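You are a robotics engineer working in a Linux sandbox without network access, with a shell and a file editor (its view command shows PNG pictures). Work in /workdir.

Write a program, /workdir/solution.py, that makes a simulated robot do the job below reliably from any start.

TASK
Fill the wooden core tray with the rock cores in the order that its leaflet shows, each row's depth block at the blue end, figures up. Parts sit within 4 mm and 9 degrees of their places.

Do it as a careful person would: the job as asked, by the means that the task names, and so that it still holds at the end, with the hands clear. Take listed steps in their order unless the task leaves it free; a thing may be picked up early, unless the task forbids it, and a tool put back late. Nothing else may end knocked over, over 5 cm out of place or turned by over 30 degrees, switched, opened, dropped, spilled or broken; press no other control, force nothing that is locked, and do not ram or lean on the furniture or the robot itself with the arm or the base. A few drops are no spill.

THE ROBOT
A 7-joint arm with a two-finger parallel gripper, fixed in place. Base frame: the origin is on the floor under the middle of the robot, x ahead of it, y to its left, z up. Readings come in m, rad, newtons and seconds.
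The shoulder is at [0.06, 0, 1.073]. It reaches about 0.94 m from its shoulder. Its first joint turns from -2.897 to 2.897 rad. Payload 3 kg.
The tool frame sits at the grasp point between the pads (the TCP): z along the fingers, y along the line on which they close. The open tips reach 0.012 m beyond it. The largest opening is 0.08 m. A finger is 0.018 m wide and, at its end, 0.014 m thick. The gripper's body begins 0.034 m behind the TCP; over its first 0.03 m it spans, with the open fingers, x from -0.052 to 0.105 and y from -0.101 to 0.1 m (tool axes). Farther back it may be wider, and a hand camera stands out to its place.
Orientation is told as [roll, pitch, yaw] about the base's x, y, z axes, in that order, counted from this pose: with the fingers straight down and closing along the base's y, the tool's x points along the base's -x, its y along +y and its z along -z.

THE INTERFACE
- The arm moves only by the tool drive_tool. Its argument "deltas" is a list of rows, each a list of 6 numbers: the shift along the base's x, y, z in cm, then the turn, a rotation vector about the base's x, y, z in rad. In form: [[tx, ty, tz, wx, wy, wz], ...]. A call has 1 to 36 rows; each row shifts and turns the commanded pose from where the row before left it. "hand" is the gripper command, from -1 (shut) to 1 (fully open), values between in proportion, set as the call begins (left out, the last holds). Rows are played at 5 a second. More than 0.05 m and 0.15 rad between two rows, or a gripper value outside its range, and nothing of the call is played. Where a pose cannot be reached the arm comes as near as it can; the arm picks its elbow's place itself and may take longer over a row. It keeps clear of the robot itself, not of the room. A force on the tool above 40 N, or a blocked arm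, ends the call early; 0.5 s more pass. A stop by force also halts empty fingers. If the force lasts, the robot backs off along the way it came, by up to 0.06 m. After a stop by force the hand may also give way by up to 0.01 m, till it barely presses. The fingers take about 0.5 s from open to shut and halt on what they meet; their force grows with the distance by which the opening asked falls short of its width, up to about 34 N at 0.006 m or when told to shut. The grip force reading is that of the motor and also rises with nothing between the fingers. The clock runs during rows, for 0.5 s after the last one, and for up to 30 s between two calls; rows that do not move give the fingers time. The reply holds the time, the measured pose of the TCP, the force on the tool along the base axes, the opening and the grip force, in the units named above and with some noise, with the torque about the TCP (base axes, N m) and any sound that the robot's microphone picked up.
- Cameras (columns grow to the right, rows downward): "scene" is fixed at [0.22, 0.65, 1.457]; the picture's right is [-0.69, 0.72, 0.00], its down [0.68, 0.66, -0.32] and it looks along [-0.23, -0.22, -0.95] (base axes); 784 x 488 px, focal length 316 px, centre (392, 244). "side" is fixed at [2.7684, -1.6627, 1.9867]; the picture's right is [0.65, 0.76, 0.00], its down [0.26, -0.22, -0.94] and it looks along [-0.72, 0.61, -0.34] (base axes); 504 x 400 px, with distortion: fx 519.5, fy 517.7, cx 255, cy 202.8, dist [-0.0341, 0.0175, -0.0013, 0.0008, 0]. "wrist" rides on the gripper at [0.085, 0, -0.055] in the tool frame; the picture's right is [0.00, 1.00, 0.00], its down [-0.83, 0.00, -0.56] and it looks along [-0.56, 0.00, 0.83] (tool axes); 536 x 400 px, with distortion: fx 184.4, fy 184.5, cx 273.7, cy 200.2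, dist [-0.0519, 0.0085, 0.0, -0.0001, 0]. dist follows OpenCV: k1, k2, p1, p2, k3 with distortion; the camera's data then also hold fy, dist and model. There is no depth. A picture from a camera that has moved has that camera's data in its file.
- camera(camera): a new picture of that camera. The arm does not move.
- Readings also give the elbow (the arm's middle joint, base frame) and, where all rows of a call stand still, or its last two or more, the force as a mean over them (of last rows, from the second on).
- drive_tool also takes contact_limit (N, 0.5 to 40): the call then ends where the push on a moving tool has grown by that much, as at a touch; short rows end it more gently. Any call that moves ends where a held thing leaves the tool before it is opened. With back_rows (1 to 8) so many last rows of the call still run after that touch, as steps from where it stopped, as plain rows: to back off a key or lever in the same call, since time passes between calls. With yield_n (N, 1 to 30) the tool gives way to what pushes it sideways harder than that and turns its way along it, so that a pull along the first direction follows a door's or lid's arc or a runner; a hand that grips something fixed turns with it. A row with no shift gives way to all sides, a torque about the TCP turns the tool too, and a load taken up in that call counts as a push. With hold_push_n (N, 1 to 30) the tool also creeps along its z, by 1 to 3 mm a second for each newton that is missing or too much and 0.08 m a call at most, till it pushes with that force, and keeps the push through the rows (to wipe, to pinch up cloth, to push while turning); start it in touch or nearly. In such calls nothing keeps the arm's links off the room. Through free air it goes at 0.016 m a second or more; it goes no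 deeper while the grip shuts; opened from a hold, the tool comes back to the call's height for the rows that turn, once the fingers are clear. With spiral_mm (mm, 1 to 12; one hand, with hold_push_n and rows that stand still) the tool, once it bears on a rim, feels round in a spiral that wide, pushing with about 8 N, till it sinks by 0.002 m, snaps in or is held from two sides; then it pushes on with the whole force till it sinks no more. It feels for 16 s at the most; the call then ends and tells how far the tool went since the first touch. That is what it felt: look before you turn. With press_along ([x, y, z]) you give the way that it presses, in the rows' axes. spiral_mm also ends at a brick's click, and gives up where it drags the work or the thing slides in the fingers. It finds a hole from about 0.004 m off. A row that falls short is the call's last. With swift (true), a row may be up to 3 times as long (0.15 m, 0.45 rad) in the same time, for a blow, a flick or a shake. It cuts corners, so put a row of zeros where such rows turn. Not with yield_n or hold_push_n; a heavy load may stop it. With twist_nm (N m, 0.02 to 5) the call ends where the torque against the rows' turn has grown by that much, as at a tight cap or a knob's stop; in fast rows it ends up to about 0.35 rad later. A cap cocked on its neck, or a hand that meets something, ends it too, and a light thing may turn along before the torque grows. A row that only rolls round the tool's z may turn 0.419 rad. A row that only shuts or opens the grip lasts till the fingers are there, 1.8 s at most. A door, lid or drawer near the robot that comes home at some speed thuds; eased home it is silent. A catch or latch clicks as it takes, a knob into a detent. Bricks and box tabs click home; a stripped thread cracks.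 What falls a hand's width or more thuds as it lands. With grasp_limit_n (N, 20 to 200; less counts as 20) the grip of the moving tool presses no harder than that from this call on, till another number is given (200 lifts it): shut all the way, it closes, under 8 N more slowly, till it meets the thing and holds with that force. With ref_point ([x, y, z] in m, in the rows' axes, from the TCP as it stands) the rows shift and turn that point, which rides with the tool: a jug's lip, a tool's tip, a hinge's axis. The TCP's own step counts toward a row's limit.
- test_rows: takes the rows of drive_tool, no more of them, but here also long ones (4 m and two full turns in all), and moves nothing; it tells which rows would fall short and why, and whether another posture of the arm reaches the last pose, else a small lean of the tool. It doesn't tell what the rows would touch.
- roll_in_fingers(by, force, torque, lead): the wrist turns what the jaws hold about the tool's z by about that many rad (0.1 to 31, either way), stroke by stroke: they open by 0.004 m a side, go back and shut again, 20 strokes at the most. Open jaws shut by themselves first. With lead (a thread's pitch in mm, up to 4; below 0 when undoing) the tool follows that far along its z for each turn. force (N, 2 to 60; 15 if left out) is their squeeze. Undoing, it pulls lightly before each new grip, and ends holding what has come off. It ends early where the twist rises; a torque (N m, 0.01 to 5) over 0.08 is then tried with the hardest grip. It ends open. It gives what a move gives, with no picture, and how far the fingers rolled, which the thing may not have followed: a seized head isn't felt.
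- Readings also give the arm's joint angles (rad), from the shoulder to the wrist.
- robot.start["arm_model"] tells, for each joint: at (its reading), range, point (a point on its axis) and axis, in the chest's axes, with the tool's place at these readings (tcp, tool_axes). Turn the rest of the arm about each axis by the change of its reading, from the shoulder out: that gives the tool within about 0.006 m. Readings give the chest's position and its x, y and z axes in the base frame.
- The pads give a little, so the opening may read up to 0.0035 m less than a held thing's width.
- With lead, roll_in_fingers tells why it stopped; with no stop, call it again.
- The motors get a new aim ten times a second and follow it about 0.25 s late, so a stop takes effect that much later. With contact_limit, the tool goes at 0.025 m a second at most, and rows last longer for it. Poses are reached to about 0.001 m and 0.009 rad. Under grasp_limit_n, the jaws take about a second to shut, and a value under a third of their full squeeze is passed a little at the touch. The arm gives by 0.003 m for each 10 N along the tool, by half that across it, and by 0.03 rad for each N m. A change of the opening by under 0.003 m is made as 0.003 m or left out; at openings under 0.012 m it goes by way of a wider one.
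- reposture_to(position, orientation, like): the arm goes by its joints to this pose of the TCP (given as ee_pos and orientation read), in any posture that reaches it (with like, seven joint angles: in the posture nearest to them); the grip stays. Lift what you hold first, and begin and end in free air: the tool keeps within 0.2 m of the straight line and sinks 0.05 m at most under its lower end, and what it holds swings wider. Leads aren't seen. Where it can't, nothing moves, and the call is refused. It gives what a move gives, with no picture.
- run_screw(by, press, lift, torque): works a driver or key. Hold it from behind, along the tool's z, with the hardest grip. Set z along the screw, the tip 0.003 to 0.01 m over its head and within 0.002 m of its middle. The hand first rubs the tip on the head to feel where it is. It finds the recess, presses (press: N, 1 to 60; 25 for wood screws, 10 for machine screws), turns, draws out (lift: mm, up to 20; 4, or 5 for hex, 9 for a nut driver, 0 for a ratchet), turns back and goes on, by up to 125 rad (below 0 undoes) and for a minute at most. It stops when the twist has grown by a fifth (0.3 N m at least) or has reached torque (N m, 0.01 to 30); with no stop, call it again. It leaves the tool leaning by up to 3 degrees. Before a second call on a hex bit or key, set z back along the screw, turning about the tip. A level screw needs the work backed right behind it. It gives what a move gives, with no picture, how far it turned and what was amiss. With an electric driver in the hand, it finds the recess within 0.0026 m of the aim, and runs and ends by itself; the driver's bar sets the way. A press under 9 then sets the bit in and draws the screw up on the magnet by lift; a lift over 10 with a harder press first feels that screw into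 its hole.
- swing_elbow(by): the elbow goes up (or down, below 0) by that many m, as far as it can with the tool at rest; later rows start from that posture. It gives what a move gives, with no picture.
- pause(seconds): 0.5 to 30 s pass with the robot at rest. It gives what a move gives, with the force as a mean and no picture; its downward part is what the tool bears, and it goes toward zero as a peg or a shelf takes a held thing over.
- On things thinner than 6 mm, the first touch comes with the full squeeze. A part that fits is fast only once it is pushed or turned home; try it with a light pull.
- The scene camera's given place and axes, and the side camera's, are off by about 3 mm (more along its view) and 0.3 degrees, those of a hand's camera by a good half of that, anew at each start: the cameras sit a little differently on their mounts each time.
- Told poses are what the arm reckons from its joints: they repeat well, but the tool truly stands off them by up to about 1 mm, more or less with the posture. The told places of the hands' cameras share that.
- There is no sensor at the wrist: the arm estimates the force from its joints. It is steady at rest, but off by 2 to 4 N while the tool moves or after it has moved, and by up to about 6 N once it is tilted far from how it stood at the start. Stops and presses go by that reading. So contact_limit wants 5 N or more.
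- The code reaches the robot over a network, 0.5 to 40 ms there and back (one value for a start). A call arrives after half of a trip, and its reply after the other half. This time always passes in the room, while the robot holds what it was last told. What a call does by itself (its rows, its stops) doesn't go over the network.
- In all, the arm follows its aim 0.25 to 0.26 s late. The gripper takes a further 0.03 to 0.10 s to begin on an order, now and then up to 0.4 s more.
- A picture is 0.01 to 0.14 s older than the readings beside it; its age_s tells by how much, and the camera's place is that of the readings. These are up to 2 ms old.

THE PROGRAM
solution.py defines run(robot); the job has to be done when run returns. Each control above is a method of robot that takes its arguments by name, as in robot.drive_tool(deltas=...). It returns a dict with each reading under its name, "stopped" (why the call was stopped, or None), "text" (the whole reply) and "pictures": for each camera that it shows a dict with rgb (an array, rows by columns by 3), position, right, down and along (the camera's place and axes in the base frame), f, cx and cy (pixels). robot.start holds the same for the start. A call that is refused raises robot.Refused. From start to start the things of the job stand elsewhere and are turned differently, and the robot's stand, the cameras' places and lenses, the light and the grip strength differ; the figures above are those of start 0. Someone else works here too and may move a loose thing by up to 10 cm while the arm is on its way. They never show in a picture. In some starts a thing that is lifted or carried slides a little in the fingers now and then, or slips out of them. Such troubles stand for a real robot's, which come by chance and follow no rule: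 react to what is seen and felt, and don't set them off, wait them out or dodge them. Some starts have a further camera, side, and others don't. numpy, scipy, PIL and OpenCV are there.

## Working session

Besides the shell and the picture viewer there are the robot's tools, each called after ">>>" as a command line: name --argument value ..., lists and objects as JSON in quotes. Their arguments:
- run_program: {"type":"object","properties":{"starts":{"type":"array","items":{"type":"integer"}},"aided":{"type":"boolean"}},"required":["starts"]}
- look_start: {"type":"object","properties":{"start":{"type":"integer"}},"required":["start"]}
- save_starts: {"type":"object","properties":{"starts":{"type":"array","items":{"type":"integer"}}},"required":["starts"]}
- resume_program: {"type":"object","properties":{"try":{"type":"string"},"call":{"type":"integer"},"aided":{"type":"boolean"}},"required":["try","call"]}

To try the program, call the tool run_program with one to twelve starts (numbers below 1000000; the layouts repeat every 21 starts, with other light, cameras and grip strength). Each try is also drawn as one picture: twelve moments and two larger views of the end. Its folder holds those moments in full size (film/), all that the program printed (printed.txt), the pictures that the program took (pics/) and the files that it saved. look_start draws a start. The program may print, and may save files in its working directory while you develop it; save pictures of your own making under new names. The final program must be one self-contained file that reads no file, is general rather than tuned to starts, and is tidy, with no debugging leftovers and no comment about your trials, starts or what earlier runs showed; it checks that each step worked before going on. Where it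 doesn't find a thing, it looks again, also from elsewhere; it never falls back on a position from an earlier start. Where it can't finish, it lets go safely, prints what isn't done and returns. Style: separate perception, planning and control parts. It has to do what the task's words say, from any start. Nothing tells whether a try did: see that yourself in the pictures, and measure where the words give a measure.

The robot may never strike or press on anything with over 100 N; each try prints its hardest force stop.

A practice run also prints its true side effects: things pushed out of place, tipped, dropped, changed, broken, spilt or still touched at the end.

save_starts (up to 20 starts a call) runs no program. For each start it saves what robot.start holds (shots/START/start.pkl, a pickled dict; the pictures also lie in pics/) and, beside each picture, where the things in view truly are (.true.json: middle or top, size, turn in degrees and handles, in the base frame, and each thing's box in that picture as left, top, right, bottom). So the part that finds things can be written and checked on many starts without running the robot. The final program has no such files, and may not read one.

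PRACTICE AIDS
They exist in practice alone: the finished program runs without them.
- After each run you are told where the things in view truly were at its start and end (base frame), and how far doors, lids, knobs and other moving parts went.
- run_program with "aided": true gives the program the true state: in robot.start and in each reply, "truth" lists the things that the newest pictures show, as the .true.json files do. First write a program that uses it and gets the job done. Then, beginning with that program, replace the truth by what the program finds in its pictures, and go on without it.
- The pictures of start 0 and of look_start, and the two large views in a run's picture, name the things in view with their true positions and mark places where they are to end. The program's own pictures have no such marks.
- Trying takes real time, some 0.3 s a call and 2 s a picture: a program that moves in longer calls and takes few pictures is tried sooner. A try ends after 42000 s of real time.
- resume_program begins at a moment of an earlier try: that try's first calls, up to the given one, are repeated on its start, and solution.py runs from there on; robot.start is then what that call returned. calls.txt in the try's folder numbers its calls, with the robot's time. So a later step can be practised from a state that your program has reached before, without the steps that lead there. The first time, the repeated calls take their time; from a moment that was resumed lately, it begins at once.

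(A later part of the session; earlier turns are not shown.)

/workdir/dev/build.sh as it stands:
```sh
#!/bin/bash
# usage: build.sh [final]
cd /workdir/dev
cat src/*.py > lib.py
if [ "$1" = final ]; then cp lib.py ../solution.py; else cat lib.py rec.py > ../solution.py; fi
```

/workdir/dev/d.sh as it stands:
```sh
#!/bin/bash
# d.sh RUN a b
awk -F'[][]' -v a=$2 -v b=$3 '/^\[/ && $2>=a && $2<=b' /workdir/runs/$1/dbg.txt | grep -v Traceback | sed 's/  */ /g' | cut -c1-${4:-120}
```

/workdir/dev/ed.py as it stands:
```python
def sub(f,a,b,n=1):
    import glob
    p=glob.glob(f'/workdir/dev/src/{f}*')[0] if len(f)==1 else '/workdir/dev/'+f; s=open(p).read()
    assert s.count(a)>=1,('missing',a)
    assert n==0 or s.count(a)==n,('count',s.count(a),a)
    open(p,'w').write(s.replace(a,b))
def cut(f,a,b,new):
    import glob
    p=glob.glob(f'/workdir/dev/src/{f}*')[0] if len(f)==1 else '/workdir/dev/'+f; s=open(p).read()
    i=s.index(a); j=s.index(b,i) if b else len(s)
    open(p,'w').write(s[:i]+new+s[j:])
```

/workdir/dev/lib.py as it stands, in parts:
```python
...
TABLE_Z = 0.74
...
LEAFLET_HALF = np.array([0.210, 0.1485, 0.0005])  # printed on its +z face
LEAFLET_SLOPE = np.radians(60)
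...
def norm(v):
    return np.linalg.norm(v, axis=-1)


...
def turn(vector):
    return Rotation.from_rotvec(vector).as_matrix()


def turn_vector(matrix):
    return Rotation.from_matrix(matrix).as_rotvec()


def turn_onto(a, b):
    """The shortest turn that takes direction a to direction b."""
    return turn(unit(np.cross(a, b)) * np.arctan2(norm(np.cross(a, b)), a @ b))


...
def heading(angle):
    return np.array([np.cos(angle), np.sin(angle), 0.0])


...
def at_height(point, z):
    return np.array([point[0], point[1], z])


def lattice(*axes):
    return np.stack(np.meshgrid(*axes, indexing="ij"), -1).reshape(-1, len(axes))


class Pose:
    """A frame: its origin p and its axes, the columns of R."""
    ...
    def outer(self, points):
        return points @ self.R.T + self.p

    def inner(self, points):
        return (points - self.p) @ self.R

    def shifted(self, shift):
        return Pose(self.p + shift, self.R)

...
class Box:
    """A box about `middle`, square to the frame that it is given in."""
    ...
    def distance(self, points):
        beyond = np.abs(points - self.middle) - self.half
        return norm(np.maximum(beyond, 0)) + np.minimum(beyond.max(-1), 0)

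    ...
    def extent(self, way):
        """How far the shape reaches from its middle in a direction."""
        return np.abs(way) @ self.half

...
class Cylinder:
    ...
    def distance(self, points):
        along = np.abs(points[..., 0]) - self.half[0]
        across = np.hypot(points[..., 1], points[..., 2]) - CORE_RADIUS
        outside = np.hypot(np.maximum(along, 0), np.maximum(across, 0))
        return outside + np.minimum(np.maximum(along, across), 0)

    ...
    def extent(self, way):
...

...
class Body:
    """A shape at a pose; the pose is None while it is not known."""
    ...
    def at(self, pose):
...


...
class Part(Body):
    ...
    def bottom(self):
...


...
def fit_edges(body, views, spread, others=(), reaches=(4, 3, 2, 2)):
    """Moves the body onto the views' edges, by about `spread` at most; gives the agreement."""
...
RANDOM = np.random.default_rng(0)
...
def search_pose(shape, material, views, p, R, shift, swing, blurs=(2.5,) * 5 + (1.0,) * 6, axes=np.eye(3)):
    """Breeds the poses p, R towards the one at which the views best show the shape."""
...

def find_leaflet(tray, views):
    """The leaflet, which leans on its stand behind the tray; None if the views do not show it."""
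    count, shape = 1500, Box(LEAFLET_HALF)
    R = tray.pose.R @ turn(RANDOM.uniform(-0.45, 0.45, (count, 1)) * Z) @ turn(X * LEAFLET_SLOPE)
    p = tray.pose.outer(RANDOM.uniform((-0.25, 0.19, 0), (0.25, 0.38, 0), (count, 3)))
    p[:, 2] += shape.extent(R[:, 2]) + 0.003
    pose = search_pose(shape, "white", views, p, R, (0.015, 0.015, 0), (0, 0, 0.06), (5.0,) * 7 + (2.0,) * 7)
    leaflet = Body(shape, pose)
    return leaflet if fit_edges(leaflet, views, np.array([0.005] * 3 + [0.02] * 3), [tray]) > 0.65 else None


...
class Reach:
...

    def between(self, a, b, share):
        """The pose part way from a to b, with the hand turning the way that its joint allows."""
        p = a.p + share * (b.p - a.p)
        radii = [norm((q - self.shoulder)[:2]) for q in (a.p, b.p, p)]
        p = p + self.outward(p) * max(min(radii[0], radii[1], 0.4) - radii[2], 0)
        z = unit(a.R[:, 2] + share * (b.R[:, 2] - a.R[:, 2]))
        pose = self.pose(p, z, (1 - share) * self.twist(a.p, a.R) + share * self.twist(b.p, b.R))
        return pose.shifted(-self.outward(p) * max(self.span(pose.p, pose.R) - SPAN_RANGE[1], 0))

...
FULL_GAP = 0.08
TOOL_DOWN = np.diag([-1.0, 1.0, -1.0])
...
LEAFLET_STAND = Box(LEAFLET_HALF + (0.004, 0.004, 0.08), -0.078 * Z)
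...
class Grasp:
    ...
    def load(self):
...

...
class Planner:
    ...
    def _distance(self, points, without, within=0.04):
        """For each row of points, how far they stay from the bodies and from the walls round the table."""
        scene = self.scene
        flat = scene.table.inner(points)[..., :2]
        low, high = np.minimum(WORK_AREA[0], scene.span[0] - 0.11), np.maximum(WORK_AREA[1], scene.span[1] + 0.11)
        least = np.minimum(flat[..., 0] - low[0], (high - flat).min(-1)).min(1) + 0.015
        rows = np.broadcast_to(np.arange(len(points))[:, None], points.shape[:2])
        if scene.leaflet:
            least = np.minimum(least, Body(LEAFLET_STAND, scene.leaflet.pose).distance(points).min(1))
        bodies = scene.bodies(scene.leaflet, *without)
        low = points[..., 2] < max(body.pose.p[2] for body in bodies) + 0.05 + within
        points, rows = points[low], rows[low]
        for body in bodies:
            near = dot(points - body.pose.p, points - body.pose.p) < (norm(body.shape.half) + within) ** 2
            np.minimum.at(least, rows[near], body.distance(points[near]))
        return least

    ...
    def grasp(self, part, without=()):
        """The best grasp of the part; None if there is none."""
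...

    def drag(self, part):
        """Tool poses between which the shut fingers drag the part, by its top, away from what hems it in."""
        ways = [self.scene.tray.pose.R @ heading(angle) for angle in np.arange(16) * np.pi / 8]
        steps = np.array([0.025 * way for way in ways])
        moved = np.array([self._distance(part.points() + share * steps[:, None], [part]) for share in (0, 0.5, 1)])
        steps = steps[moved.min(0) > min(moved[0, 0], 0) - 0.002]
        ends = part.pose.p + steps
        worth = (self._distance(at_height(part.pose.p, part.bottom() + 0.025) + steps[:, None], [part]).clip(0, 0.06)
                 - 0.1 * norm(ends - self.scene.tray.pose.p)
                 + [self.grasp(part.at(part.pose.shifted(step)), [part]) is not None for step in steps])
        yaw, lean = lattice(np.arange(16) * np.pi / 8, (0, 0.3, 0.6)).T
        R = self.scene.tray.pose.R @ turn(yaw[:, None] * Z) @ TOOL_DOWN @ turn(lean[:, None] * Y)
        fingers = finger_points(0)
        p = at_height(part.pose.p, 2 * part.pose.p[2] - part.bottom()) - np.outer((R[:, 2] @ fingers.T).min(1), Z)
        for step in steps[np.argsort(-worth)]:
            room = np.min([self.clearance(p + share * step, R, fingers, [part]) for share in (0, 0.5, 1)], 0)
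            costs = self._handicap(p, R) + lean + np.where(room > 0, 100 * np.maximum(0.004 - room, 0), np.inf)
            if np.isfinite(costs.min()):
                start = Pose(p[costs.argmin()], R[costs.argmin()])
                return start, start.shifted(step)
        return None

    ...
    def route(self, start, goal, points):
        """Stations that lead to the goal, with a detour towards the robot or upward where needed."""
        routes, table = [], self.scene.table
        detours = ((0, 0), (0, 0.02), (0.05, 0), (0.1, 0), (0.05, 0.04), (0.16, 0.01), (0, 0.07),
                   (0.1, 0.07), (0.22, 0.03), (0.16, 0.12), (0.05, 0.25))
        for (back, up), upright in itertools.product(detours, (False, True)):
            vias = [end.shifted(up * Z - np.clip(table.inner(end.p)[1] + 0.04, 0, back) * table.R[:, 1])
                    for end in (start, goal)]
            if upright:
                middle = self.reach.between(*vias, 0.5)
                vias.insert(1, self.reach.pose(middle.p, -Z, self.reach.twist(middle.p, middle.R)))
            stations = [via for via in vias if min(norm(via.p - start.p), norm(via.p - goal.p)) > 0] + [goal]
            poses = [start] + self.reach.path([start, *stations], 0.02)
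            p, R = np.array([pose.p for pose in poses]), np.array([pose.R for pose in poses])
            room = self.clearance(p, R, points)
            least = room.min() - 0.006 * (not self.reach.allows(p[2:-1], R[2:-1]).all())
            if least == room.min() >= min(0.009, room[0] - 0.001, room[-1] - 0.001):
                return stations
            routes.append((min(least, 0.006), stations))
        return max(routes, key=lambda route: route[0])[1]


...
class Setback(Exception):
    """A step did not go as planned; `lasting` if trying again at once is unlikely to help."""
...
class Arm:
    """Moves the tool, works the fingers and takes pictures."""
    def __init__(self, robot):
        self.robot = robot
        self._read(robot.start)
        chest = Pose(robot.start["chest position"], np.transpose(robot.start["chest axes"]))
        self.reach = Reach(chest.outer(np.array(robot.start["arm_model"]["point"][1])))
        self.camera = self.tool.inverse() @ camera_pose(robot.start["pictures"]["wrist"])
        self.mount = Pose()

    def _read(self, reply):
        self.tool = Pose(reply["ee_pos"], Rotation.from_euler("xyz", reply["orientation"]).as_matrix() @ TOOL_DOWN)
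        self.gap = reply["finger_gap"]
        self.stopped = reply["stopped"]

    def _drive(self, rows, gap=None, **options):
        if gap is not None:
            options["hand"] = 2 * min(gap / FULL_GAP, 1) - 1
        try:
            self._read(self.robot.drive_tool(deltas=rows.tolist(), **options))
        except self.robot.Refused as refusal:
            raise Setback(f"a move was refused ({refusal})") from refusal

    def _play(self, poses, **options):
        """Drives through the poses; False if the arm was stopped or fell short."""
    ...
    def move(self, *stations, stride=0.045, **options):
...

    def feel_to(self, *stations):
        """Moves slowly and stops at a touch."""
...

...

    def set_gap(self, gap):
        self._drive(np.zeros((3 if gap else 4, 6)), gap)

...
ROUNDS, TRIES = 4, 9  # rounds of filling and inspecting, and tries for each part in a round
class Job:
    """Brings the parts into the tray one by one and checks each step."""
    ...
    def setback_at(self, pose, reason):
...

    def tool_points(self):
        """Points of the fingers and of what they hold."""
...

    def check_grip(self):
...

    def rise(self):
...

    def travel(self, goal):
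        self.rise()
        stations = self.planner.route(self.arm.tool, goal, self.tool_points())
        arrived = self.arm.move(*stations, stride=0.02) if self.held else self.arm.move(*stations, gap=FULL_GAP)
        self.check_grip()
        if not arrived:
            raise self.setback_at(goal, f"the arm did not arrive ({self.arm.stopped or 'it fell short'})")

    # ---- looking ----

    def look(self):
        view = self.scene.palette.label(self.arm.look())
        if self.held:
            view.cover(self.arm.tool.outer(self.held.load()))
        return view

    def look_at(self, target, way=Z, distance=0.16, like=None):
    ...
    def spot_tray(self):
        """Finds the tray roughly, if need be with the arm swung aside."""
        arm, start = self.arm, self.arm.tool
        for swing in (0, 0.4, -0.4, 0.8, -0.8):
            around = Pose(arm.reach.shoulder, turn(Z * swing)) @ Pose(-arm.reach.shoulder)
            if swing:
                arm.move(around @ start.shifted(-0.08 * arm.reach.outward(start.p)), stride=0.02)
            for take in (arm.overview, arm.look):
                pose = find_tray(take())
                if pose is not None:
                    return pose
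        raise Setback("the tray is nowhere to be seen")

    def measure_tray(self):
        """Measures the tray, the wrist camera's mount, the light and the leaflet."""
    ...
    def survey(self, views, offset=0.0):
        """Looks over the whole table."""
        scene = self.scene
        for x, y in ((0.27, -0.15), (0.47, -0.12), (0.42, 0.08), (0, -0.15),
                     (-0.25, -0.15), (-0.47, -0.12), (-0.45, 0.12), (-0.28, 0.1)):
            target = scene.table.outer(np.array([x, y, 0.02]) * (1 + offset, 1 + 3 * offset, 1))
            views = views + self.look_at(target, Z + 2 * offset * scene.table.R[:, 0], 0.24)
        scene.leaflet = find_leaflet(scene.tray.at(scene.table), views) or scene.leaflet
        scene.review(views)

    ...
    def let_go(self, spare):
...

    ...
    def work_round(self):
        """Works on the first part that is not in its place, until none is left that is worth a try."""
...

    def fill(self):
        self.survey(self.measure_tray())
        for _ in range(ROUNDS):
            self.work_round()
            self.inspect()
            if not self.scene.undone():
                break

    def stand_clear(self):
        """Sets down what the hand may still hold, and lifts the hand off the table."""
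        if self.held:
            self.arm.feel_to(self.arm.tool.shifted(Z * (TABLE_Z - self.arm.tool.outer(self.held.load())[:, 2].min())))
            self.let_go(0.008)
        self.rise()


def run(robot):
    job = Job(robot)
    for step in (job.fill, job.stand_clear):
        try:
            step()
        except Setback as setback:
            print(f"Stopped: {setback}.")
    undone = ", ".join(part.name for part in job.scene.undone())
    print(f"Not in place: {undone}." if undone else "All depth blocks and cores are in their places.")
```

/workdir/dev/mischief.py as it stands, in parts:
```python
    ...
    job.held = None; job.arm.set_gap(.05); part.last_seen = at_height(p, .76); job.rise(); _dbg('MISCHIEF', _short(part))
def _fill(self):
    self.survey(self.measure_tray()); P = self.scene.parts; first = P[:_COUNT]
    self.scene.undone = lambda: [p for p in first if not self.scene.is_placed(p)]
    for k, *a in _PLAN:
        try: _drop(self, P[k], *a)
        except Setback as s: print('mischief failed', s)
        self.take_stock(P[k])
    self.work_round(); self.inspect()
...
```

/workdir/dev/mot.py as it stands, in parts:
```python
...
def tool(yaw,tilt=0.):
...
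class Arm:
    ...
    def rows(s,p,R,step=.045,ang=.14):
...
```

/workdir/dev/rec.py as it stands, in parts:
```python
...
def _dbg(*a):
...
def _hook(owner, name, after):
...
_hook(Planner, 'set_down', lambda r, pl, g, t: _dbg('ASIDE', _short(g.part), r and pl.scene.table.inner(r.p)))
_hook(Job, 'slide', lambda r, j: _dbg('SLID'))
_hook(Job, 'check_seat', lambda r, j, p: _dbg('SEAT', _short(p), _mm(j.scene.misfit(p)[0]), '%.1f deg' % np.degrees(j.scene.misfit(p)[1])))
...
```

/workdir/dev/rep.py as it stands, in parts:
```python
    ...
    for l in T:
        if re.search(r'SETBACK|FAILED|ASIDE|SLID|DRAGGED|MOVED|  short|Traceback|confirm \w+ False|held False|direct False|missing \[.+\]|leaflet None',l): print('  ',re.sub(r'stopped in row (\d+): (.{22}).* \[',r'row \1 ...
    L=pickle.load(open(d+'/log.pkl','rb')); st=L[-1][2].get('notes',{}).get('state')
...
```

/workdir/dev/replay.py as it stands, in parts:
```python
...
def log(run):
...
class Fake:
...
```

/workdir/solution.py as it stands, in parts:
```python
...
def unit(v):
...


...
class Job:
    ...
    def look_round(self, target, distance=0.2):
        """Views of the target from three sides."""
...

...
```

```bash
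cd /workdir/dev; cat > t10.py <<'E'
from replay import *
L=pickle.load(open('/workdir/runs/013_start2/log.pkl','rb'))
arm=Arm(Fake(L)); tray=Pose(*L[-1][2]['notes']['state']['tray'])
for a,b,name in ((124,172,'yellow depth block'),(322,400,'long sandstone core')):
  last=None
  for i in range(a,b):
    n,kw,d=L[i]
    if n=='drive_tool' and (kw.get('hold_push_n') or kw.get('contact_limit')):
        arm._read(d); print(i,'push' if kw.get('hold_push_n') else 'feel',np.round(tray.inner(arm.tool.p)*1000,1),'z',np.round(tray.R.T@arm.tool.R[:,2],2),'y',np.round(tray.R.T@arm.tool.R[:,1],1),d['ft_force'],(d['stopped'] or '')[:30])
    for t in d.get('truth',[]):
        if t['name']==name and t['centre']!=last: last=t['centre']; print(i,'   true',np.round(tray.inner(np.array(t['centre']))*1000,1),t.get('yaw'))
E
python t10.py
```

```text
124    true [-1.272e+02  1.000e-01  2.470e+01] 45.0
129 feel [-1.279e+02  1.000e-01  4.570e+01] z [-0. -0. -1.] y [-0.4  0.9  0. ] [1.0, -1.5, 3.4] stopped in row 10: the force o
130 push [-103.     0.2   45.6] z [-0.01 -0.   -1.  ] y [-0.4  0.9  0. ] [-1.7, 0.4, 8.9] 
130    true [-1.173e+02  1.000e-01  2.470e+01] 45.0
131    true [-116.6   -0.6   24.7] 45.0
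148 feel [-118.    -0.4   45.7] z [-0. -0. -1.] y [-0.4  0.9 -0. ] [0.5, 0.1, 2.4] stopped in row 10: the force o
149 push [-93.4  -0.8  45.5] z [-0. -0. -1.] y [-0.4  0.9 -0. ] [-1.1, 3.2, 6.4] 
149    true [-1.103e+02  1.000e-01  2.470e+01] 45.0
150    true [-109.6   -0.6   24.7] 45.0
169 feel [-108.7    2.2   31. ] z [ 0.  0. -1.] y [ 1. -0.  0.] [2.1, 1.2, 4.4] stopped in row 14: the force o
171    true [-109.6   -0.6   73.7] 45.0
322    true [-17.6 112.5  18.7] 135.0
330 feel [-18.  112.6  48.8] z [-0.  0. -1.] y [-0.9  0.4  0. ] [1.0, -1.1, 7.3] 
330    true [-18.4 111.8  18.7] 135.0
331 push [  4.  121.9  48.5] z [-0.  0. -1.] y [-0.9  0.4  0. ] [-3.5, 1.7, 8.9] 
331    true [  3.6 122.4  18.7] 135.0
332    true [  4.3 121.7  18.7] 135.0
343 feel [  3.9 121.   48.6] z [-0. -0. -1.] y [-0.9  0.4 -0. ] [-0.3, -1.2, 6.7] 
344 push [-21.8 121.8  48.8] z [-0.  0. -1.] y [-0.9  0.4  0. ] [1.8, -0.4, 6.8] 
344    true [-21.9 122.4  18.7] 135.0
345    true [-21.2 123.1  18.7] 135.0
356 feel [-21.2 123.4  48.4] z [ 0.  0. -1.] y [-0.9  0.4 -0. ] [0.7, -0.3, 2.5] stopped in row 10: the force o
357 push [  1.9 122.9  48.6] z [-0.  0. -1.] y [-0.9  0.4  0. ] [-2.0, 3.2, 7.7] 
357    true [  0.7 122.4  18.7] 135.0
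369 feel [  0.9 122.6  48.6] z [-0.  0. -1.] y [-0.9  0.4  0. ] [0.0, -1.0, 7.1] 
370 push [-21.1 122.8  48.6] z [ 0. -0. -1.] y [-0.9  0.4 -0. ] [4.3, -3.5, 6.6] 
370    true [-19.8 123.1  18.7] 135.0
382 feel [-20.5 122.9  48.7] z [-0.  0. -1.] y [-0.9  0.4  0. ] [-0.3, -0.9, 7.5] 
383 push [  2.6 123.3  48.7] z [-0.  0. -1.] y [-0.9  0.4  0. ] [-1.6, 3.4, 6.8] 
383    true [  2.2 123.8  18.7] 135.0
395 feel [  2.  124.6  48.6] z [-0.  0. -1.] y [-0.9  0.4  0. ] [0.7, -1.5, 7.8] 
396 push [-20.3 123.9  48.6] z [-0.  0. -1.] y [-0.9  0.4  0. ] [4.3, -4.0, 9.2] 
396    true [-20.5 123.8  18.7] 135.0
```

```bash
cd /workdir/dev; cat > e1.py <<'E'
from ed import *
# unwinding
sub('k','''        self.mount = Pose()

    def _read''','''        self.mount = Pose()
        self.home, self.home_joints = self.tool, self.joints

    def _read''')
sub('k','''        self.stopped = reply["stopped"]

''','''        self.joints = np.array(reply["joint angles"])
        self.stopped = reply["stopped"]

    def _command(self, control, **options):
        try:
            self._read(control(**options))
        except self.robot.Refused as refusal:
            raise Setback(f"a move was refused ({refusal})") from refusal

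''')
sub('k','''        try:
            self._read(self.robot.drive_tool(deltas=rows.tolist(), **options))
        except self.robot.Refused as refusal:
            raise Setback(f"a move was refused ({refusal})") from refusal
''','''        self._command(self.robot.drive_tool, deltas=rows.tolist(), **options)
''')
sub('k','''    def set_gap(self''','''    def is_wound_up(self):
        """Whether the forearm has rolled over, which leaves the wrist little room to bend."""
        return abs(self.joints[4]) > 2.3 and self.joints[5] < 0

    def unwind(self):
        """Lifts the hand and takes up the posture of the start again, facing the way it does now."""
        outward = self.reach.outward(self.tool.p)
        self.move(self.tool.shifted(0.12 * Z - 0.2 * max(norm(self.tool.p[:2]) - 0.4, 0) * outward), stride=0.02)
        swing = turn_vector(turn_onto(self.reach.outward(self.home.p), outward))[2]
        goal = self.reach.swung(self.home, swing)
        self._command(self.robot.reposture_to, position=goal.p.tolist(),
                      orientation=Rotation.from_matrix(goal.R @ TOOL_DOWN).as_euler("xyz").tolist(),
                      like=(self.home_joints + swing * np.eye(7)[0]).tolist())

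    def set_gap(self''')
sub('h','''    def between(self''','''    def swung(self, pose, angle):
        """The pose to which the arm's first joint takes a pose."""
        return Pose(self.shoulder, turn(Z * angle)) @ pose.shifted(-self.shoulder)

    def between(self''')
cut('m','    def travel(self','    # ---- looking','''    def follow_route(self, goal):
        stations = self.planner.route(self.arm.tool, goal, self.tool_points())
        arrived = self.arm.move(*stations, stride=0.02) if self.held else self.arm.move(*stations, gap=FULL_GAP)
        self.check_grip()
        if self.arm.stopped:
            raise self.setback_at(goal, f"the arm was {self.arm.stopped}")
        return arrived

    def travel(self, goal):
        self.rise()
        if not self.follow_route(goal) or self.arm.is_wound_up():
            self.arm.unwind()
            self.check_grip()
            if not self.follow_route(goal):
                raise self.setback_at(goal, "the arm fell short")

''')
sub('m','''        arm, start = self.arm, self.arm.tool
        for swing in (0, 0.4, -0.4, 0.8, -0.8):
            around = Pose(arm.reach.shoulder, turn(Z * swing)) @ Pose(-arm.reach.shoulder)
            if swing:
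                arm.move(around @ start.shifted(-0.08 * arm.reach.outward(start.p)), stride=0.02)
''','''        arm = self.arm
        for swing in (0, 0.4, -0.4, 0.8, -0.8):
            if swing:
                arm.move(arm.reach.swung(arm.home.shifted(-0.08 * arm.reach.outward(arm.home.p)), swing), stride=0.02)
''')
# drag look-ahead
cut('i','    def drag(self','        yaw, lean = lattice(np.arange(16) * np.pi / 8, (0, 0.3','''    def _ways_out(self, part):
        """Steps that take the part towards where it can be grasped or has more room, the best first."""
        tray, points = self.scene.tray.pose, part.points()
        ways = np.array([tray.R @ heading(angle) for angle in np.arange(16) * np.pi / 8])
        ends = at_height(part.pose.p, part.bottom() + 0.025) + 0.025 * ways
        ways = ways[np.argsort(0.1 * norm(ends - tray.p) - self._distance(ends[:, None], [part]).clip(0, 0.06))]
        touching = min(self._distance(points[None], [part])[0], 0) - 0.002
        steps = []
        for length in (0.012, *np.arange(0.025, 0.25, 0.025)):
            ways = ways[self._distance(points + length * ways[:, None], [part]) > touching]
            if length > 0.02:
                steps = steps or list(length * ways)
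                good = [way for way in ways if self.grasp(part.at(part.pose.shifted(length * way)), [part])]
                if good:
                    return [min(length, 0.06) * way for way in good] + steps
        return steps

    def drag(self, part):
        """Tool poses between which the shut fingers drag the part, by its top, away from what hems it in."""
''')
sub('i','for step in steps[np.argsort(-worth)]:','for step in self._ways_out(part):')
# upright via
sub('i','''        for (back, up), upright in itertools.product(detours, (False, True)):''','''        leaning_out = max(self.reach.outward(end.p) @ end.R[:, 2] for end in (start, goal)) > 0.35
        winding = leaning_out and (norm(start.p - goal.p) > 0.1 or start.R[:, 2] @ goal.R[:, 2] < 0.95)
        for (back, up), upright in itertools.product(detours, (winding, not winding)):''')
sub('i','''        """Stations that lead to the goal, with a detour towards the robot or upward where needed."""''','''        """Stations that lead to the goal, with a detour towards the robot or upward where needed.

        A hand that leans outward is set upright on the way, or the forearm might roll over."""''')
# leaflet
cut('f','def find_leaflet(',None,'''def find_leaflet(tray, views, known=None):
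    """The leaflet, which leans on its stand behind the tray."""
    count, shape = 1500, Box(LEAFLET_HALF)
    guesses = [known] if known else []
    while len(guesses) < 2:
        R = tray.pose.R @ turn(RANDOM.uniform(-0.45, 0.45, (count, 1)) * Z) @ turn(X * LEAFLET_SLOPE)
        p = tray.pose.outer(RANDOM.uniform((-0.25, 0.19, 0), (0.25, 0.38, 0), (count, 3)))
        p[:, 2] += shape.extent(R[:, 2]) + 0.003
        pose = search_pose(shape, "white", views, p, R, (0.015, 0.015, 0), (0, 0, 0.06), (5.0,) * 7 + (2.0,) * 7)
        guesses.append(Body(shape, pose))
    return max(guesses, key=lambda leaflet: fit_edges(leaflet, views, np.array([0.005] * 3 + [0.02] * 3), [tray]))
''')
sub('m','find_leaflet(scene.tray.at(scene.table), views) or scene.leaflet','find_leaflet(scene.tray.at(scene.table), views, scene.leaflet)')
sub('i','''        if scene.leaflet:
            least = np.minimum(least, Body(LEAFLET_STAND, scene.leaflet.pose).distance(points).min(1))
''','''        least = np.minimum(least, Body(LEAFLET_STAND, scene.leaflet.pose).distance(points).min(1))
''')
cut('m','    def fill(self',None,'''    def fill(self):
        attempt(self.survey, self.measure_tray())
        for _ in range(ROUNDS):
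            self.work_round()
            if attempt(self.inspect) and not self.scene.undone():
                break

    def stand_clear(self):
        """Sets down what the hand may still hold, and lifts the hand off the table."""
        arm = self.arm
        if self.held:
            arm.feel_to(arm.tool.shifted(Z * (TABLE_Z - arm.tool.outer(self.held.load())[:, 2].min())))
            self.let_go(0.008)
        self.rise()
        arm.move(arm.tool.shifted(0.05 * Z), stride=0.02)


def attempt(step, *arguments):
    """Takes a step and tells whether it went through."""
    try:
        step(*arguments)
    except Setback as setback:
        print(f"Setback: {setback}.")
        return False
    return True


def run(robot):
    job = Job(robot)
    attempt(job.fill)
    attempt(job.stand_clear)
    undone = ", ".join(part.name for part in job.scene.undone())
    print(f"Not in place: {undone}." if undone else "All depth blocks and cores are in their places.")
''')
E
python e1.py; ./build.sh; cat plan.py | head -40; grep -h -o "'stopped': [^,]*" -r /dev/null; python - <<'E'
import pickle,glob,collections,re
C=collections.Counter()
for f in glob.glob('/workdir/runs/0[01][1389]_*/log.pkl'):
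    for n,kw,d in pickle.load(open(f,'rb')):
        if d.get('stopped'): C[re.sub(r'[\d.]+','#',d['stopped'])[:150]]+=1
print(C)
E
```

```text
from replay import *
import time,os
def layout(s):
    st=util.load(s); arm=Arm(type('R',(),{'start':st})); S=Scene()
    f=f'/tmp/tray{s}.pkl'
    if not os.path.exists(f): t=find_tray(View(st['pictures']['scene'])); pickle.dump(t and (t.p,t.R),open(f,'wb'))
    t=pickle.load(open(f,'rb'))
    if t is None: return None,None
    S.tray.pose=S.table=Pose(*t); T=util.truth(s)
    S.leaflet=Body(Box(LEAFLET_HALF),S.table@Pose((0,.28,.132),turn(X*LEAFLET_SLOPE)))
    S.ground.bare[:]=True
    for p in S.parts:
        if tname(p) in T:
            S._accept(p,true_body(T[tname(p)]).pose,1)
            if p.pose.p[2]>.763: S.ground.bare[(np.abs(p.pose.inner(S.ground.grid)[...,:2])<(.07,.05)).all(-1)]=False
    if min(Body(LEAFLET_STAND,S.leaflet.pose).distance(p.points()).min() for p in S.parts if p.pose)<.03: S.leaflet=None
    return S,Planner(S,arm.reach,arm.camera)
def gs(g,P): return g and '%s t%.0f r%.0f w%.0f o%.0f tw%.1f %s'%(short(g.part),np.degrees(np.arccos(min(1,-g.tool.R[2,2]))),np.degrees(np.arcsin(g.tool.R[2,1])),g.width*1e3,g.opening*1e3,P.reach.twist(g.tool.p,g.tool.R),'D' if g.suits_tray() else 'G' if g.upper_side()@g.tool.R[2]<.5 else '-')
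def chain(S,P,p):
    out=[]
    for k in range(5):
        g=P.grasp(p); out.append(gs(g,P))
        if g is None:
            d=P.drag(p)
            if d: out.append('drag %s'%np.round((d[1].p-d[0].p)@S.table.R,3)); p.pose=p.pose.shifted(d[1].p-d[0].p); continue
            h=P.hindrance(p); out.append('hind '+str(h and short(h))); return False,out
        if g.suits_tray(): return True,out
        t=P.set_down(g,g.tool)
        if t is None: out.append('no spot'); return False,out
        q=t@g.grip; up=q.R[2]; lv=np.eye(3)[np.abs(up).argmax()]*np.sign(up); out.append('down %s lean%.0f'%(np.round(S.table.inner(q.p)[:2],2),np.degrees(np.arccos(min(1,up@lv)))))
        R=q.R@turn_onto(lv,up); p.pose=Pose(at_height(q.p,TABLE_Z+p.shape.extent(R[2])),R)
    return False,out
if __name__=='__main__':
  for s in range(21):
    S,P=layout(s)
    if S is None: print(s,'no tray'); continue
    t0=time.time()
    for p in S.parts:
        if p.pose is None: continue
        r=norm((p.pose.p-P.reach.shoulder)[:2]); ok,o=chain(S,P,p)
Counter({"stopped in row #: the force on the tool changed by as much as was asked; the commanded pose now lies on the row's line, as far along as the tool got": 28, 'stopped in row #: the held thing left the tool; the commanded pose is now the measured one': 9})
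```

```bash
cd /workdir/dev; python - <<'E'
from ed import *
sub('plan.py','<.03: S.leaflet=None','<.03: S.leaflet.pose=S.leaflet.pose.shifted(.06*S.table.R[:,1])')
sub('mischief.py','first = P[:_COUNT]','first = [P[k] for k in _FIRST]; _WIND and _wind(self)')
sub('mischief.py','def _fill(self):','''def _wind(job):
    r = job.arm.reach; o = r.outward(job.scene.tray.pose.outer(np.array([.3, -.15, 0]))); p = at_height(r.shoulder + .43 * o, .85); t = np.cross(Z, o)
    job.travel(r.pose(p, -Z, 1.0))
    job.arm.move(*[r.pose(p, unit(-Z + a * o + b * t), 1.0) for a, b in ((.2, -.7), (.8, -.4), (.8, 0), (.6, .3), (.2, .3))]); _dbg('WOUND', job.arm.joints)
    job.look_round(job.scene.tray.pose.p); _dbg('AFTER', job.arm.joints)
def _fill(self):''')
sub('rec.py',"_hook(Job, 'slide'","_hook(Arm, 'unwind', lambda r, a: _dbg('UNWOUND', a.joints))\n_hook(Job, 'slide'")
sub('rep.py','SETBACK|','SETBACK|WOUND|')
E
./build.sh; cat mischief.py >> ../solution.py; echo '_FIRST=[3,4]; _WIND=True; _PLAN=[(3,(-.02,.1125,0),0,0,-.3),(4,(-.05,-.16,0),0,1.05)]' >> ../solution.py; python -c "import lib"
```

```text
(no output)
```

>>> run_program --starts '[2]' --aided true

```text
start 2: the program ran to its end; ended at 656 s after 202 calls; force stops 0; side effects: none; picture: runs/014_start2/film.png
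truly, at the start (base frame, m): red depth block middle [0.317, 0.24, 0.759], turned 164.0 degrees; long sandstone core middle [-0.017, 0.707, 0.766], turned -44.0 degrees; short sandstone core middle [0.498, 0.04, 0.758], turned -170.0 degrees; medium sandstone core middle [0.3, 0.743, 0.758], turned -19.0 degrees; medium limestone core middle [0.11, 0.681, 0.766], turned -44.0 degrees; yellow depth block middle [0.163, 0.422, 0.759], turned 67.0 degrees; short limestone core middle [0.115, 0.513, 0.758], turned -60.0 degrees; long limestone core middle [0.649, 0.196, 0.766], turned -22.0 degrees; short schist core middle [0.031, 0.757, 0.766], turned -44.0 degrees; long schist core middle [0.37, 0.156, 0.758], turned -65.0 degrees; white depth block middle [0.345, 0.285, 0.759], turned -152.0 degrees; long basalt core middle [0.573, 0.301, 0.766], turned -22.0 degrees; short basalt core middle [0.061, 0.631, 0.766], turned -44.0 degrees; short granite core middle [0.546, 0.236, 0.766], turned -22.0 degrees; long granite core middle [-0.066, 0.657, 0.766], turned -44.0 degrees; gneiss core middle [0.135, 0.832, 0.762], turned -166.0 degrees
truly, at the end (base frame, m): red depth block middle [0.317, 0.24, 0.759], turned 164.0 degrees; long sandstone core middle [0.325, 0.584, 0.773], turned 135.0 degrees; short sandstone core middle [0.372, 0.533, 0.773], turned -45.0 degrees; medium sandstone core middle [0.42, 0.242, 0.758], turned -68.0 degrees; medium limestone core middle [0.11, 0.681, 0.766], turned -44.0 degrees; yellow depth block middle [0.163, 0.422, 0.759], turned 67.0 degrees; short limestone core middle [0.115, 0.513, 0.758], turned -60.0 degrees; long limestone core middle [0.649, 0.196, 0.766], turned -22.0 degrees; short schist core middle [0.031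, 0.757, 0.766], turned -44.0 degrees; long schist core middle [0.37, 0.156, 0.758], turned -65.0 degrees; white depth block middle [0.345, 0.285, 0.759], turned -152.0 degrees; short basalt core middle [0.061, 0.631, 0.766], turned -44.0 degrees; long granite core middle [-0.066, 0.657, 0.766], turned -44.0 degrees; gneiss core middle [0.135, 0.832, 0.762], turned -166.0 degrees; wooden core tray middle [0.343, 0.484, 0.76], turned -45.0 degrees; core tray leaflet middle [0.555, 0.619, 0.873], turned -45.0 degrees
All depth blocks and cores are in their places.
```

```bash
cd /workdir/dev; python rep.py 014; ./d.sh 014_start2 0 45 | grep -v confirm | head -30
```

```text
== 014_start2 [202] cpu 1278.4878
   [30] WOUND [-0.058, 0.431, 0.225, 2.182, -2.615, -0.482, 1.613]
   [31]   short None [47.8, -151.2, -5.6]
   [32]   short None [15.2, 14.2, -109.3]
   [33] UNWOUND [0.714, -0.454, 0.056, 2.697, 0.03, 0.899, 0.471]
   [81] DRAGGED [0.3, -0.4, 0.4]
   [94] DRAGGED [0.7, 0.2, 0.2]
   [111] ASIDE sand65 [0.2213, -0.1152, 0.0248]
   [129] DRAGGED [1.5, -0.6, 0.5]
   [162] PICKED sand40 tilt 50 w [36.0, 50.0, 36.0] grip [-14.2, -0.0, 6.6] twist -1.5 direct False
   [163] ASIDE sand40 [0.471, -0.1284, 0.0165]
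   [166]   short row 18 the force on the tool  [0.8, -0.0, 3.8]
   seen x 55.9 293.9 282.4 -1.8 -1.1 184.7 -415.7 -76.5 451.2 -455.2 143.1 386.8 -262.2 317.5 -470.0 -514.8 max xy 537.1
   true x 56.6 294.2 282.4 -1.7 -1.6 184.1 -415.8 -76.4 451.6 -455.7 143.4 387.8 -263.0 317.8 -470.0 -515.2 max 537.8 maxy 245.6
[12] calib 0.9527000188827515 [0.1, -1.4, -1.5] [0.3427, 0.4841, 0.7396] -45.0613
[12] leaflet [0.5403, 0.6028, 0.873]
[28] leaflet [0.5402, 0.6031, 0.8732]
[28] review 13 missing []
[30] WOUND [-0.058, 0.431, 0.225, 2.182, -2.615, -0.482, 1.613]
[31] short None [47.8, -151.2, -5.6]
[32] short None [15.2, 14.2, -109.3]
[33] UNWOUND [0.714, -0.454, 0.056, 2.697, 0.03, 0.899, 0.471]
[39] AFTER [1.229, 0.459, 0.061, 2.08, -0.564, 0.621, -1.307]
```

```bash
cd /workdir/dev; ./build.sh; cp -r src src_v4
```

```text
(no output)
```

>>> run_program --starts '[28,30,36,40,41,31]' --aided true

```text
start 28: the program ran to its end; ended at 619 s after 356 calls; force stops 0; side effects: none; picture: runs/015_start28/film.png
truly, at the start (base frame, m): red depth block middle [0.359, 0.125, 0.759], turned -104.0 degrees; long sandstone core middle [0.434, 0.482, 0.766], turned -90.0 degrees; short sandstone core middle [0.341, -0.239, 0.758], turned -128.0 degrees; medium sandstone core middle [0.693, 0.403, 0.758], turned -61.0 degrees; medium limestone core middle [0.504, 0.372, 0.766], turned -90.0 degrees; yellow depth block middle [0.314, 0.272, 0.759], turned 154.0 degrees; short limestone core middle [0.316, 0.41, 0.763], turned 8.0 degrees; long limestone core middle [0.512, -0.32, 0.766], turned -104.0 degrees; short schist core middle [0.541, 0.54, 0.766], turned 67.0 degrees; long schist core middle [0.344, -0.063, 0.758], turned 126.0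 degrees; white depth block middle [0.383, 0.248, 0.759], turned -168.0 degrees; long basalt core middle [0.607, -0.23, 0.766], turned -104.0 degrees; short basalt core middle [0.434, 0.372, 0.766], turned -90.0 degrees; short granite core middle [0.539, -0.213, 0.766], turned -104.0 degrees; long granite core middle [0.364, 0.482, 0.766], turned -90.0 degrees; gneiss core middle [0.774, 0.46, 0.758], turned 50.0 degrees
truly, at the end (base frame, m): red depth block middle [0.59, 0.239, 0.774], turned 180.0 degrees; long sandstone core middle [0.59, 0.183, 0.773], turned -89.0 degrees; short sandstone core middle [0.59, 0.112, 0.773], turned -91.0 degrees; medium sandstone core middle [0.59, 0.058, 0.773], turned 90.0 degrees; medium limestone core middle [0.591, -0.011, 0.773], turned -90.0 degrees; yellow depth block middle [0.536, 0.239, 0.774], turned -180.0 degrees; short limestone core middle [0.535, 0.206, 0.773], turned -89.0 degrees; long limestone core middle [0.535, 0.132, 0.773], turned -90.0 degrees; short schist core middle [0.535, 0.058, 0.773], turned 90.0 degrees; long schist core middle [0.536, -0.008, 0.773], turned 90.0 degrees; white depth block middle [0.48, 0.239, 0.774], turned 180.0 degrees; long basalt core middle [0.48, 0.195, 0.773], turned -90.0 degrees; short basalt core middle [0.48, 0.14, 0.773], turned -90.0 degrees; short granite core middle [0.48, 0.099, 0.773], turned -90.0 degrees; long granite core middle [0.48, 0.041, 0.773], turned -90.0 degrees; gneiss core middle [0.483, -0.022, 0.773], turned 90.0 degrees
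All depth blocks and cores are in their places.

start 30: the program ran to its end; ended at 588 s after 332 calls; force stops 0; side effects: none; picture: runs/015_start30/film.png
truly, at the start (base frame, m): red depth block middle [0.476, -0.144, 0.759], turned 84.0 degrees; long sandstone core middle [0.593, 0.49, 0.758], turned 139.0 degrees; short sandstone core middle [0.468, -0.436, 0.758], turned -26.0 degrees; medium sandstone core middle [0.776, 0.266, 0.763], turned -160.0 degrees; medium limestone core middle [0.647, 0.251, 0.766], turned -88.0 degrees; yellow depth block middle [0.52, 0.123, 0.759], turned -83.0 degrees; short limestone core middle [0.508, 0.245, 0.766], turned -88.0 degrees; long limestone core middle [0.685, -0.407, 0.766], turned -62.0 degrees; short schist core middle [0.643, 0.361, 0.766], turned -88.0 degrees; long schist core middle [0.572, -0.343, 0.766], turned -62.0 degrees; white depth block middle [0.478, 0.031, 0.759], turned 106.0 degrees; long basalt core middle [0.696, -0.277, 0.766], turned -62.0 degrees; short basalt core middle [0.577, 0.248, 0.766], turned -88.0 degrees; short granite core middle [0.634, -0.31, 0.766], turned -62.0 degrees; long granite core middle [0.503, 0.355, 0.766], turned -88.0 degrees; gneiss core middle [0.859, 0.366, 0.758], turned 157.0 degrees
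truly, at the end (base frame, m): red depth block middle [0.74, 0.14, 0.774], turned 180.0 degrees; long sandstone core middle [0.741, 0.082, 0.773], turned 90.0 degrees; short sandstone core middle [0.74, 0.013, 0.773], turned 90.0 degrees; medium sandstone core middle [0.741, -0.041, 0.773], turned -90.0 degrees; medium limestone core middle [0.741, -0.113, 0.773], turned -90.0 degrees; yellow depth block middle [0.686, 0.137, 0.774], turned 0.0 degrees; short limestone core middle [0.686, 0.104, 0.773], turned -90.0 degrees; long limestone core middle [0.685, 0.031, 0.773], turned -90.0 degrees; short schist core middle [0.686, -0.041, 0.773], turned -90.0 degrees; long schist core middle [0.685, -0.107, 0.773], turned -90.0 degrees; white depth block middle [0.63, 0.14, 0.774], turned 180.0 degrees; long basalt core middle [0.63, 0.096, 0.773], turned -90.0 degrees; short basalt core middle [0.63, 0.041, 0.773], turned -90.0 degrees; short granite core middle [0.63, -0.001, 0.773], turned -90.0 degrees; long granite core middle [0.63, -0.058, 0.773], turned -90.0 degrees; gneiss core middle [0.63, -0.122, 0.773], turned 90.0 degrees
All depth blocks and cores are in their places.

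start 36: the program ran to its end; ended at 8260 s after 4914 calls; force stops 0; side effects: none; picture: runs/015_start36/film.png
truly, at the start (base frame, m): red depth block middle [0.399, 0.257, 0.759], turned 141.0 degrees; long sandstone core middle [0.074, 0.674, 0.766], turned -51.0 degrees; short sandstone core middle [0.438, 0.087, 0.758], turned 172.0 degrees; medium sandstone core middle [0.252, 0.677, 0.766], turned -51.0 degrees; medium limestone core middle [0.198, 0.633, 0.766], turned -51.0 degrees; yellow depth block middle [0.173, 0.463, 0.759], turned -165.0 degrees; short limestone core middle [0.194, 0.364, 0.758], turned 117.0 degrees; long limestone core middle [0.73, 0.14, 0.766], turned -18.0 degrees; short schist core middle [0.129, 0.719, 0.766], turned -51.0 degrees; long schist core middle [0.513, -0.006, 0.758], turned 149.0 degrees; white depth block middle [0.243, 0.407, 0.759], turned 112.0 degrees; long basalt core middle [0.646, 0.24, 0.766], turned -18.0 degrees; short basalt core middle [0.144, 0.589, 0.766], turned -51.0 degrees; short granite core middle [0.625, 0.174, 0.766], turned -18.0 degrees; long granite core middle [-0.062, 0.573, 0.758], turned 119.0 degrees; gneiss core middle [0.294, 0.847, 0.758], turned -43.0 degrees
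truly, at the end (base frame, m): red depth block middle [0.181, 0.509, 0.759], turned 68.0 degrees; long sandstone core middle [0.385, 0.523, 0.773], turned -47.0 degrees; short sandstone core middle [0.445, 0.462, 0.773], turned 134.0 degrees; medium sandstone core middle [0.483, 0.424, 0.773], turned -45.0 degrees; medium limestone core middle [0.533, 0.374, 0.773], turned -45.0 degrees; yellow depth block middle [0.317, 0.513, 0.774], turned -135.0 degrees; short limestone core middle [0.34, 0.489, 0.773], turned 135.0 degrees; long limestone core middle [0.392, 0.437, 0.773], turned -45.0 degrees; short schist core middle [0.446, 0.385, 0.773], turned -45.0 degrees; long schist core middle [0.49, 0.338, 0.773], turned 135.0 degrees; white depth block middle [0.54, 0.21, 0.759], turned 0.0 degrees; long basalt core middle [0.299, 0.453, 0.773], turned -47.0 degrees; short basalt core middle [0.347, 0.404, 0.773], turned -45.0 degrees; short granite core middle [0.719, 0.3, 0.758], turned -68.0 degrees; long granite core middle [0.41, 0.342, 0.773], turned 135.0 degrees; gneiss core middle [0.461, 0.289, 0.773], turned 136.0 degrees
Setback: the red depth block left the fingers.
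Setback: the red depth block left the fingers.
Setback: the red depth block left the fingers.
Setback: the white depth block left the fingers.
Setback: the 40 mm basalt core left the fingers.
Setback: the 52 mm gneiss core left the fingers.
Setback: the 48 mm schist core left the fingers.
Setback: the 40 mm basalt core is not where it was.
Setback: the hand met something on its way to the 72 mm granite core.
Setback: the hand met something on its way to the 72 mm granite core.
Setback: the hand met something on its way to the 72 mm granite core.
Setback: the hand met something on its way to the 72 mm granite core.
Setback: the hand met something on its way to the 72 mm granite core.
Setback: the hand met something on its way to the 72 mm granite core.
Setback: the hand met something on its way to the 72 mm granite core.
Setback: the hand met something on its way to the 72 mm granite core.
Setback: the 40 mm granite core left the fingers.
Setback: the arm was stopped in row 12: the arm was blocked (arm near the robot's body); the commanded pose is now the measured one.
Not in place: red depth block, white depth block, 40 mm granite core.

start 40: the program ran to its end; ended at 1601 s after 892 calls; force stops 0; side effects: ct gneiss on the floor; picture: runs/015_start40/film.png
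truly, at the start (base frame, m): red depth block middle [0.548, -0.001, 0.759], turned 89.0 degrees; long sandstone core middle [0.609, 0.422, 0.766], turned -84.0 degrees; short sandstone core middle [0.476, -0.217, 0.758], turned -86.0 degrees; medium sandstone core middle [0.76, 0.327, 0.766], turned -84.0 degrees; medium limestone core middle [0.69, 0.32, 0.766], turned -84.0 degrees; yellow depth block middle [0.559, 0.056, 0.759], turned -164.0 degrees; short limestone core middle [0.462, 0.306, 0.758], turned -124.0 degrees; long limestone core middle [0.669, -0.317, 0.766], turned -93.0 degrees; short schist core middle [0.679, 0.429, 0.766], turned -84.0 degrees; long schist core middle [0.493, -0.086, 0.758], turned 57.0 degrees; white depth block middle [0.491, 0.132, 0.759], turned -137.0 degrees; long basalt core middle [0.745, -0.211, 0.766], turned -93.0 degrees; short basalt core middle [0.581, 0.327, 0.766], turned -85.0 degrees; short granite core middle [0.675, -0.207, 0.766], turned -93.0 degrees; long granite core middle [0.539, 0.415, 0.766], turned -84.0 degrees; gneiss core middle [0.799, 0.493, 0.762], turned -170.0 degrees
truly, at the end (base frame, m): red depth block middle [0.741, 0.19, 0.774], turned -180.0 degrees; long sandstone core middle [0.74, 0.131, 0.773], turned -90.0 degrees; short sandstone core middle [0.74, 0.063, 0.773], turned -90.0 degrees; medium sandstone core middle [0.741, 0.009, 0.773], turned -90.0 degrees; medium limestone core middle [0.741, -0.06, 0.773], turned -90.0 degrees; yellow depth block middle [0.685, 0.19, 0.774], turned -180.0 degrees; short limestone core middle [0.685, 0.156, 0.773], turned -90.0 degrees; long limestone core middle [0.685, 0.082, 0.773], turned -90.0 degrees; short schist core middle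 [0.685, 0.009, 0.773], turned -89.0 degrees; long schist core middle [0.686, -0.058, 0.773], turned 90.0 degrees; white depth block middle [0.629, 0.189, 0.774], turned 179.0 degrees; long basalt core middle [0.63, 0.146, 0.773], turned -90.0 degrees; short basalt core middle [0.63, 0.09, 0.773], turned -90.0 degrees; short granite core middle [0.63, 0.049, 0.773], turned -90.0 degrees; long granite core middle [0.63, -0.009, 0.773], turned -90.0 degrees; gneiss core middle [0.388, 0.291, 0.018], turned -47.0 degrees
Setback: the 40 mm granite core left the fingers.
Setback: the 52 mm gneiss core left the fingers.
Setback: the 52 mm gneiss core is nowhere to be seen.
Setback: the 52 mm gneiss core is nowhere to be seen.
Setback: the 52 mm gneiss core is not where it was.
Setback: the 52 mm gneiss core is nowhere to be seen.
Setback: the 52 mm gneiss core is nowhere to be seen.
Setback: the 52 mm gneiss core is not where it was.
Setback: the 52 mm gneiss core is nowhere to be seen.
Setback: the 52 mm gneiss core is not where it was.
Setback: the 52 mm gneiss core is nowhere to be seen.
Setback: the 52 mm gneiss core is not where it was.
Setback: the 52 mm gneiss core is nowhere to be seen.
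Setback: the 52 mm gneiss core is nowhere to be seen.
Not in place: 52 mm gneiss core.

start 41: the program ran to its end; ended at 550 s after 324 calls; force stops 0; side effects: none; picture: runs/015_start41/film.png
truly, at the start (base frame, m): red depth block middle [0.244, 0.266, 0.759], turned -178.0 degrees; long sandstone core middle [0.086, 0.626, 0.766], turned -54.0 degrees; short sandstone core middle [0.649, -0.073, 0.758], turned 112.0 degrees; medium sandstone core middle [0.264, 0.618, 0.766], turned -54.0 degrees; medium limestone core middle [0.207, 0.578, 0.766], turned -54.0 degrees; yellow depth block middle [0.219, 0.423, 0.759], turned -168.0 degrees; short limestone core middle [0.048, 0.474, 0.763], turned 22.0 degrees; long limestone core middle [0.715, 0.018, 0.758], turned -126.0 degrees; short schist core middle [0.143, 0.667, 0.766], turned -54.0 degrees; long schist core middle [0.484, 0.117, 0.766], turned -45.0 degrees; white depth block middle [0.355, 0.287, 0.759], turned -167.0 degrees; long basalt core middle [0.583, 0.216, 0.766], turned -45.0 degrees; short basalt core middle [0.151, 0.537, 0.766], turned -54.0 degrees; short granite core middle [0.534, 0.166, 0.766], turned -45.0 degrees; long granite core middle [0.03, 0.585, 0.766], turned -54.0 degrees; gneiss core middle [0.334, 0.808, 0.758], turned 37.0 degrees
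truly, at the end (base frame, m): red depth block middle [0.356, 0.551, 0.774], turned -135.0 degrees; long sandstone core middle [0.395, 0.509, 0.773], turned -45.0 degrees; short sandstone core middle [0.445, 0.461, 0.773], turned 134.0 degrees; medium sandstone core middle [0.482, 0.423, 0.773], turned -46.0 degrees; medium limestone core middle [0.532, 0.374, 0.773], turned -45.0 degrees; yellow depth block middle [0.315, 0.514, 0.774], turned -135.0 degrees; short limestone core middle [0.34, 0.488, 0.773], turned -44.0 degrees; long limestone core middle [0.392, 0.436, 0.773], turned -45.0 degrees; short schist core middle [0.444, 0.384, 0.773], turned -45.0 degrees; long schist core middle [0.49, 0.337, 0.773], turned -45.0 degrees; white depth block middle [0.276, 0.474, 0.774], turned -135.0 degrees; long basalt core middle [0.308, 0.442, 0.773], turned -45.0 degrees; short basalt core middle [0.346, 0.403, 0.773], turned -45.0 degrees; short granite core middle [0.375, 0.374, 0.773], turned -45.0 degrees; long granite core middle [0.416, 0.332, 0.773], turned -45.0 degrees; gneiss core middle [0.463, 0.29, 0.773], turned -45.0 degrees
All depth blocks and cores are in their places.

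start 31: the program ran to its end; ended at 590 s after 334 calls; force stops 0; side effects: none; picture: runs/015_start31/film.png
truly, at the start (base frame, m): red depth block middle [0.384, 0.131, 0.759], turned -11.0 degrees; long sandstone core middle [0.484, 0.622, 0.758], turned -173.0 degrees; short sandstone core middle [0.338, -0.238, 0.758], turned 121.0 degrees; medium sandstone core middle [0.681, 0.255, 0.758], turned -72.0 degrees; medium limestone core middle [0.509, 0.409, 0.766], turned -88.0 degrees; yellow depth block middle [0.348, 0.282, 0.759], turned 146.0 degrees; short limestone core middle [0.369, 0.405, 0.766], turned -88.0 degrees; long limestone core middle [0.558, -0.341, 0.758], turned 14.0 degrees; short schist core middle [0.505, 0.519, 0.766], turned -88.0 degrees; long schist core middle [0.462, -0.154, 0.766], turned -75.0 degrees; white depth block middle [0.355, 0.054, 0.759], turned -93.0 degrees; long basalt core middle [0.597, -0.118, 0.766], turned -75.0 degrees; short basalt core middle [0.439, 0.407, 0.766], turned -88.0 degrees; short granite core middle [0.53, -0.136, 0.766], turned -75.0 degrees; long granite core middle [0.365, 0.515, 0.766], turned -88.0 degrees; gneiss core middle [0.688, 0.416, 0.758], turned 39.0 degrees
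truly, at the end (base frame, m): red depth block middle [0.593, 0.291, 0.774], turned 0.0 degrees; long sandstone core middle [0.594, 0.233, 0.773], turned -90.0 degrees; short sandstone core middle [0.59, 0.164, 0.773], turned -91.0 degrees; medium sandstone core middle [0.59, 0.109, 0.773], turned -90.0 degrees; medium limestone core middle [0.59, 0.038, 0.773], turned -90.0 degrees; yellow depth block middle [0.538, 0.29, 0.774], turned -180.0 degrees; short limestone core middle [0.536, 0.256, 0.773], turned -90.0 degrees; long limestone core middle [0.538, 0.183, 0.773], turned 90.0 degrees; short schist core middle [0.536, 0.109, 0.773], turned -89.0 degrees; long schist core middle [0.535, 0.043, 0.773], turned -90.0 degrees; white depth block middle [0.481, 0.29, 0.774], turned 180.0 degrees; long basalt core middle [0.48, 0.247, 0.773], turned -90.0 degrees; short basalt core middle [0.481, 0.19, 0.773], turned -89.0 degrees; short granite core middle [0.481, 0.15, 0.773], turned -90.0 degrees; long granite core middle [0.481, 0.092, 0.773], turned -90.0 degrees; gneiss core middle [0.479, 0.029, 0.773], turned 90.0 degrees
Setback: the 95 mm sandstone core is not where it was.
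All depth blocks and cores are in their places.
```

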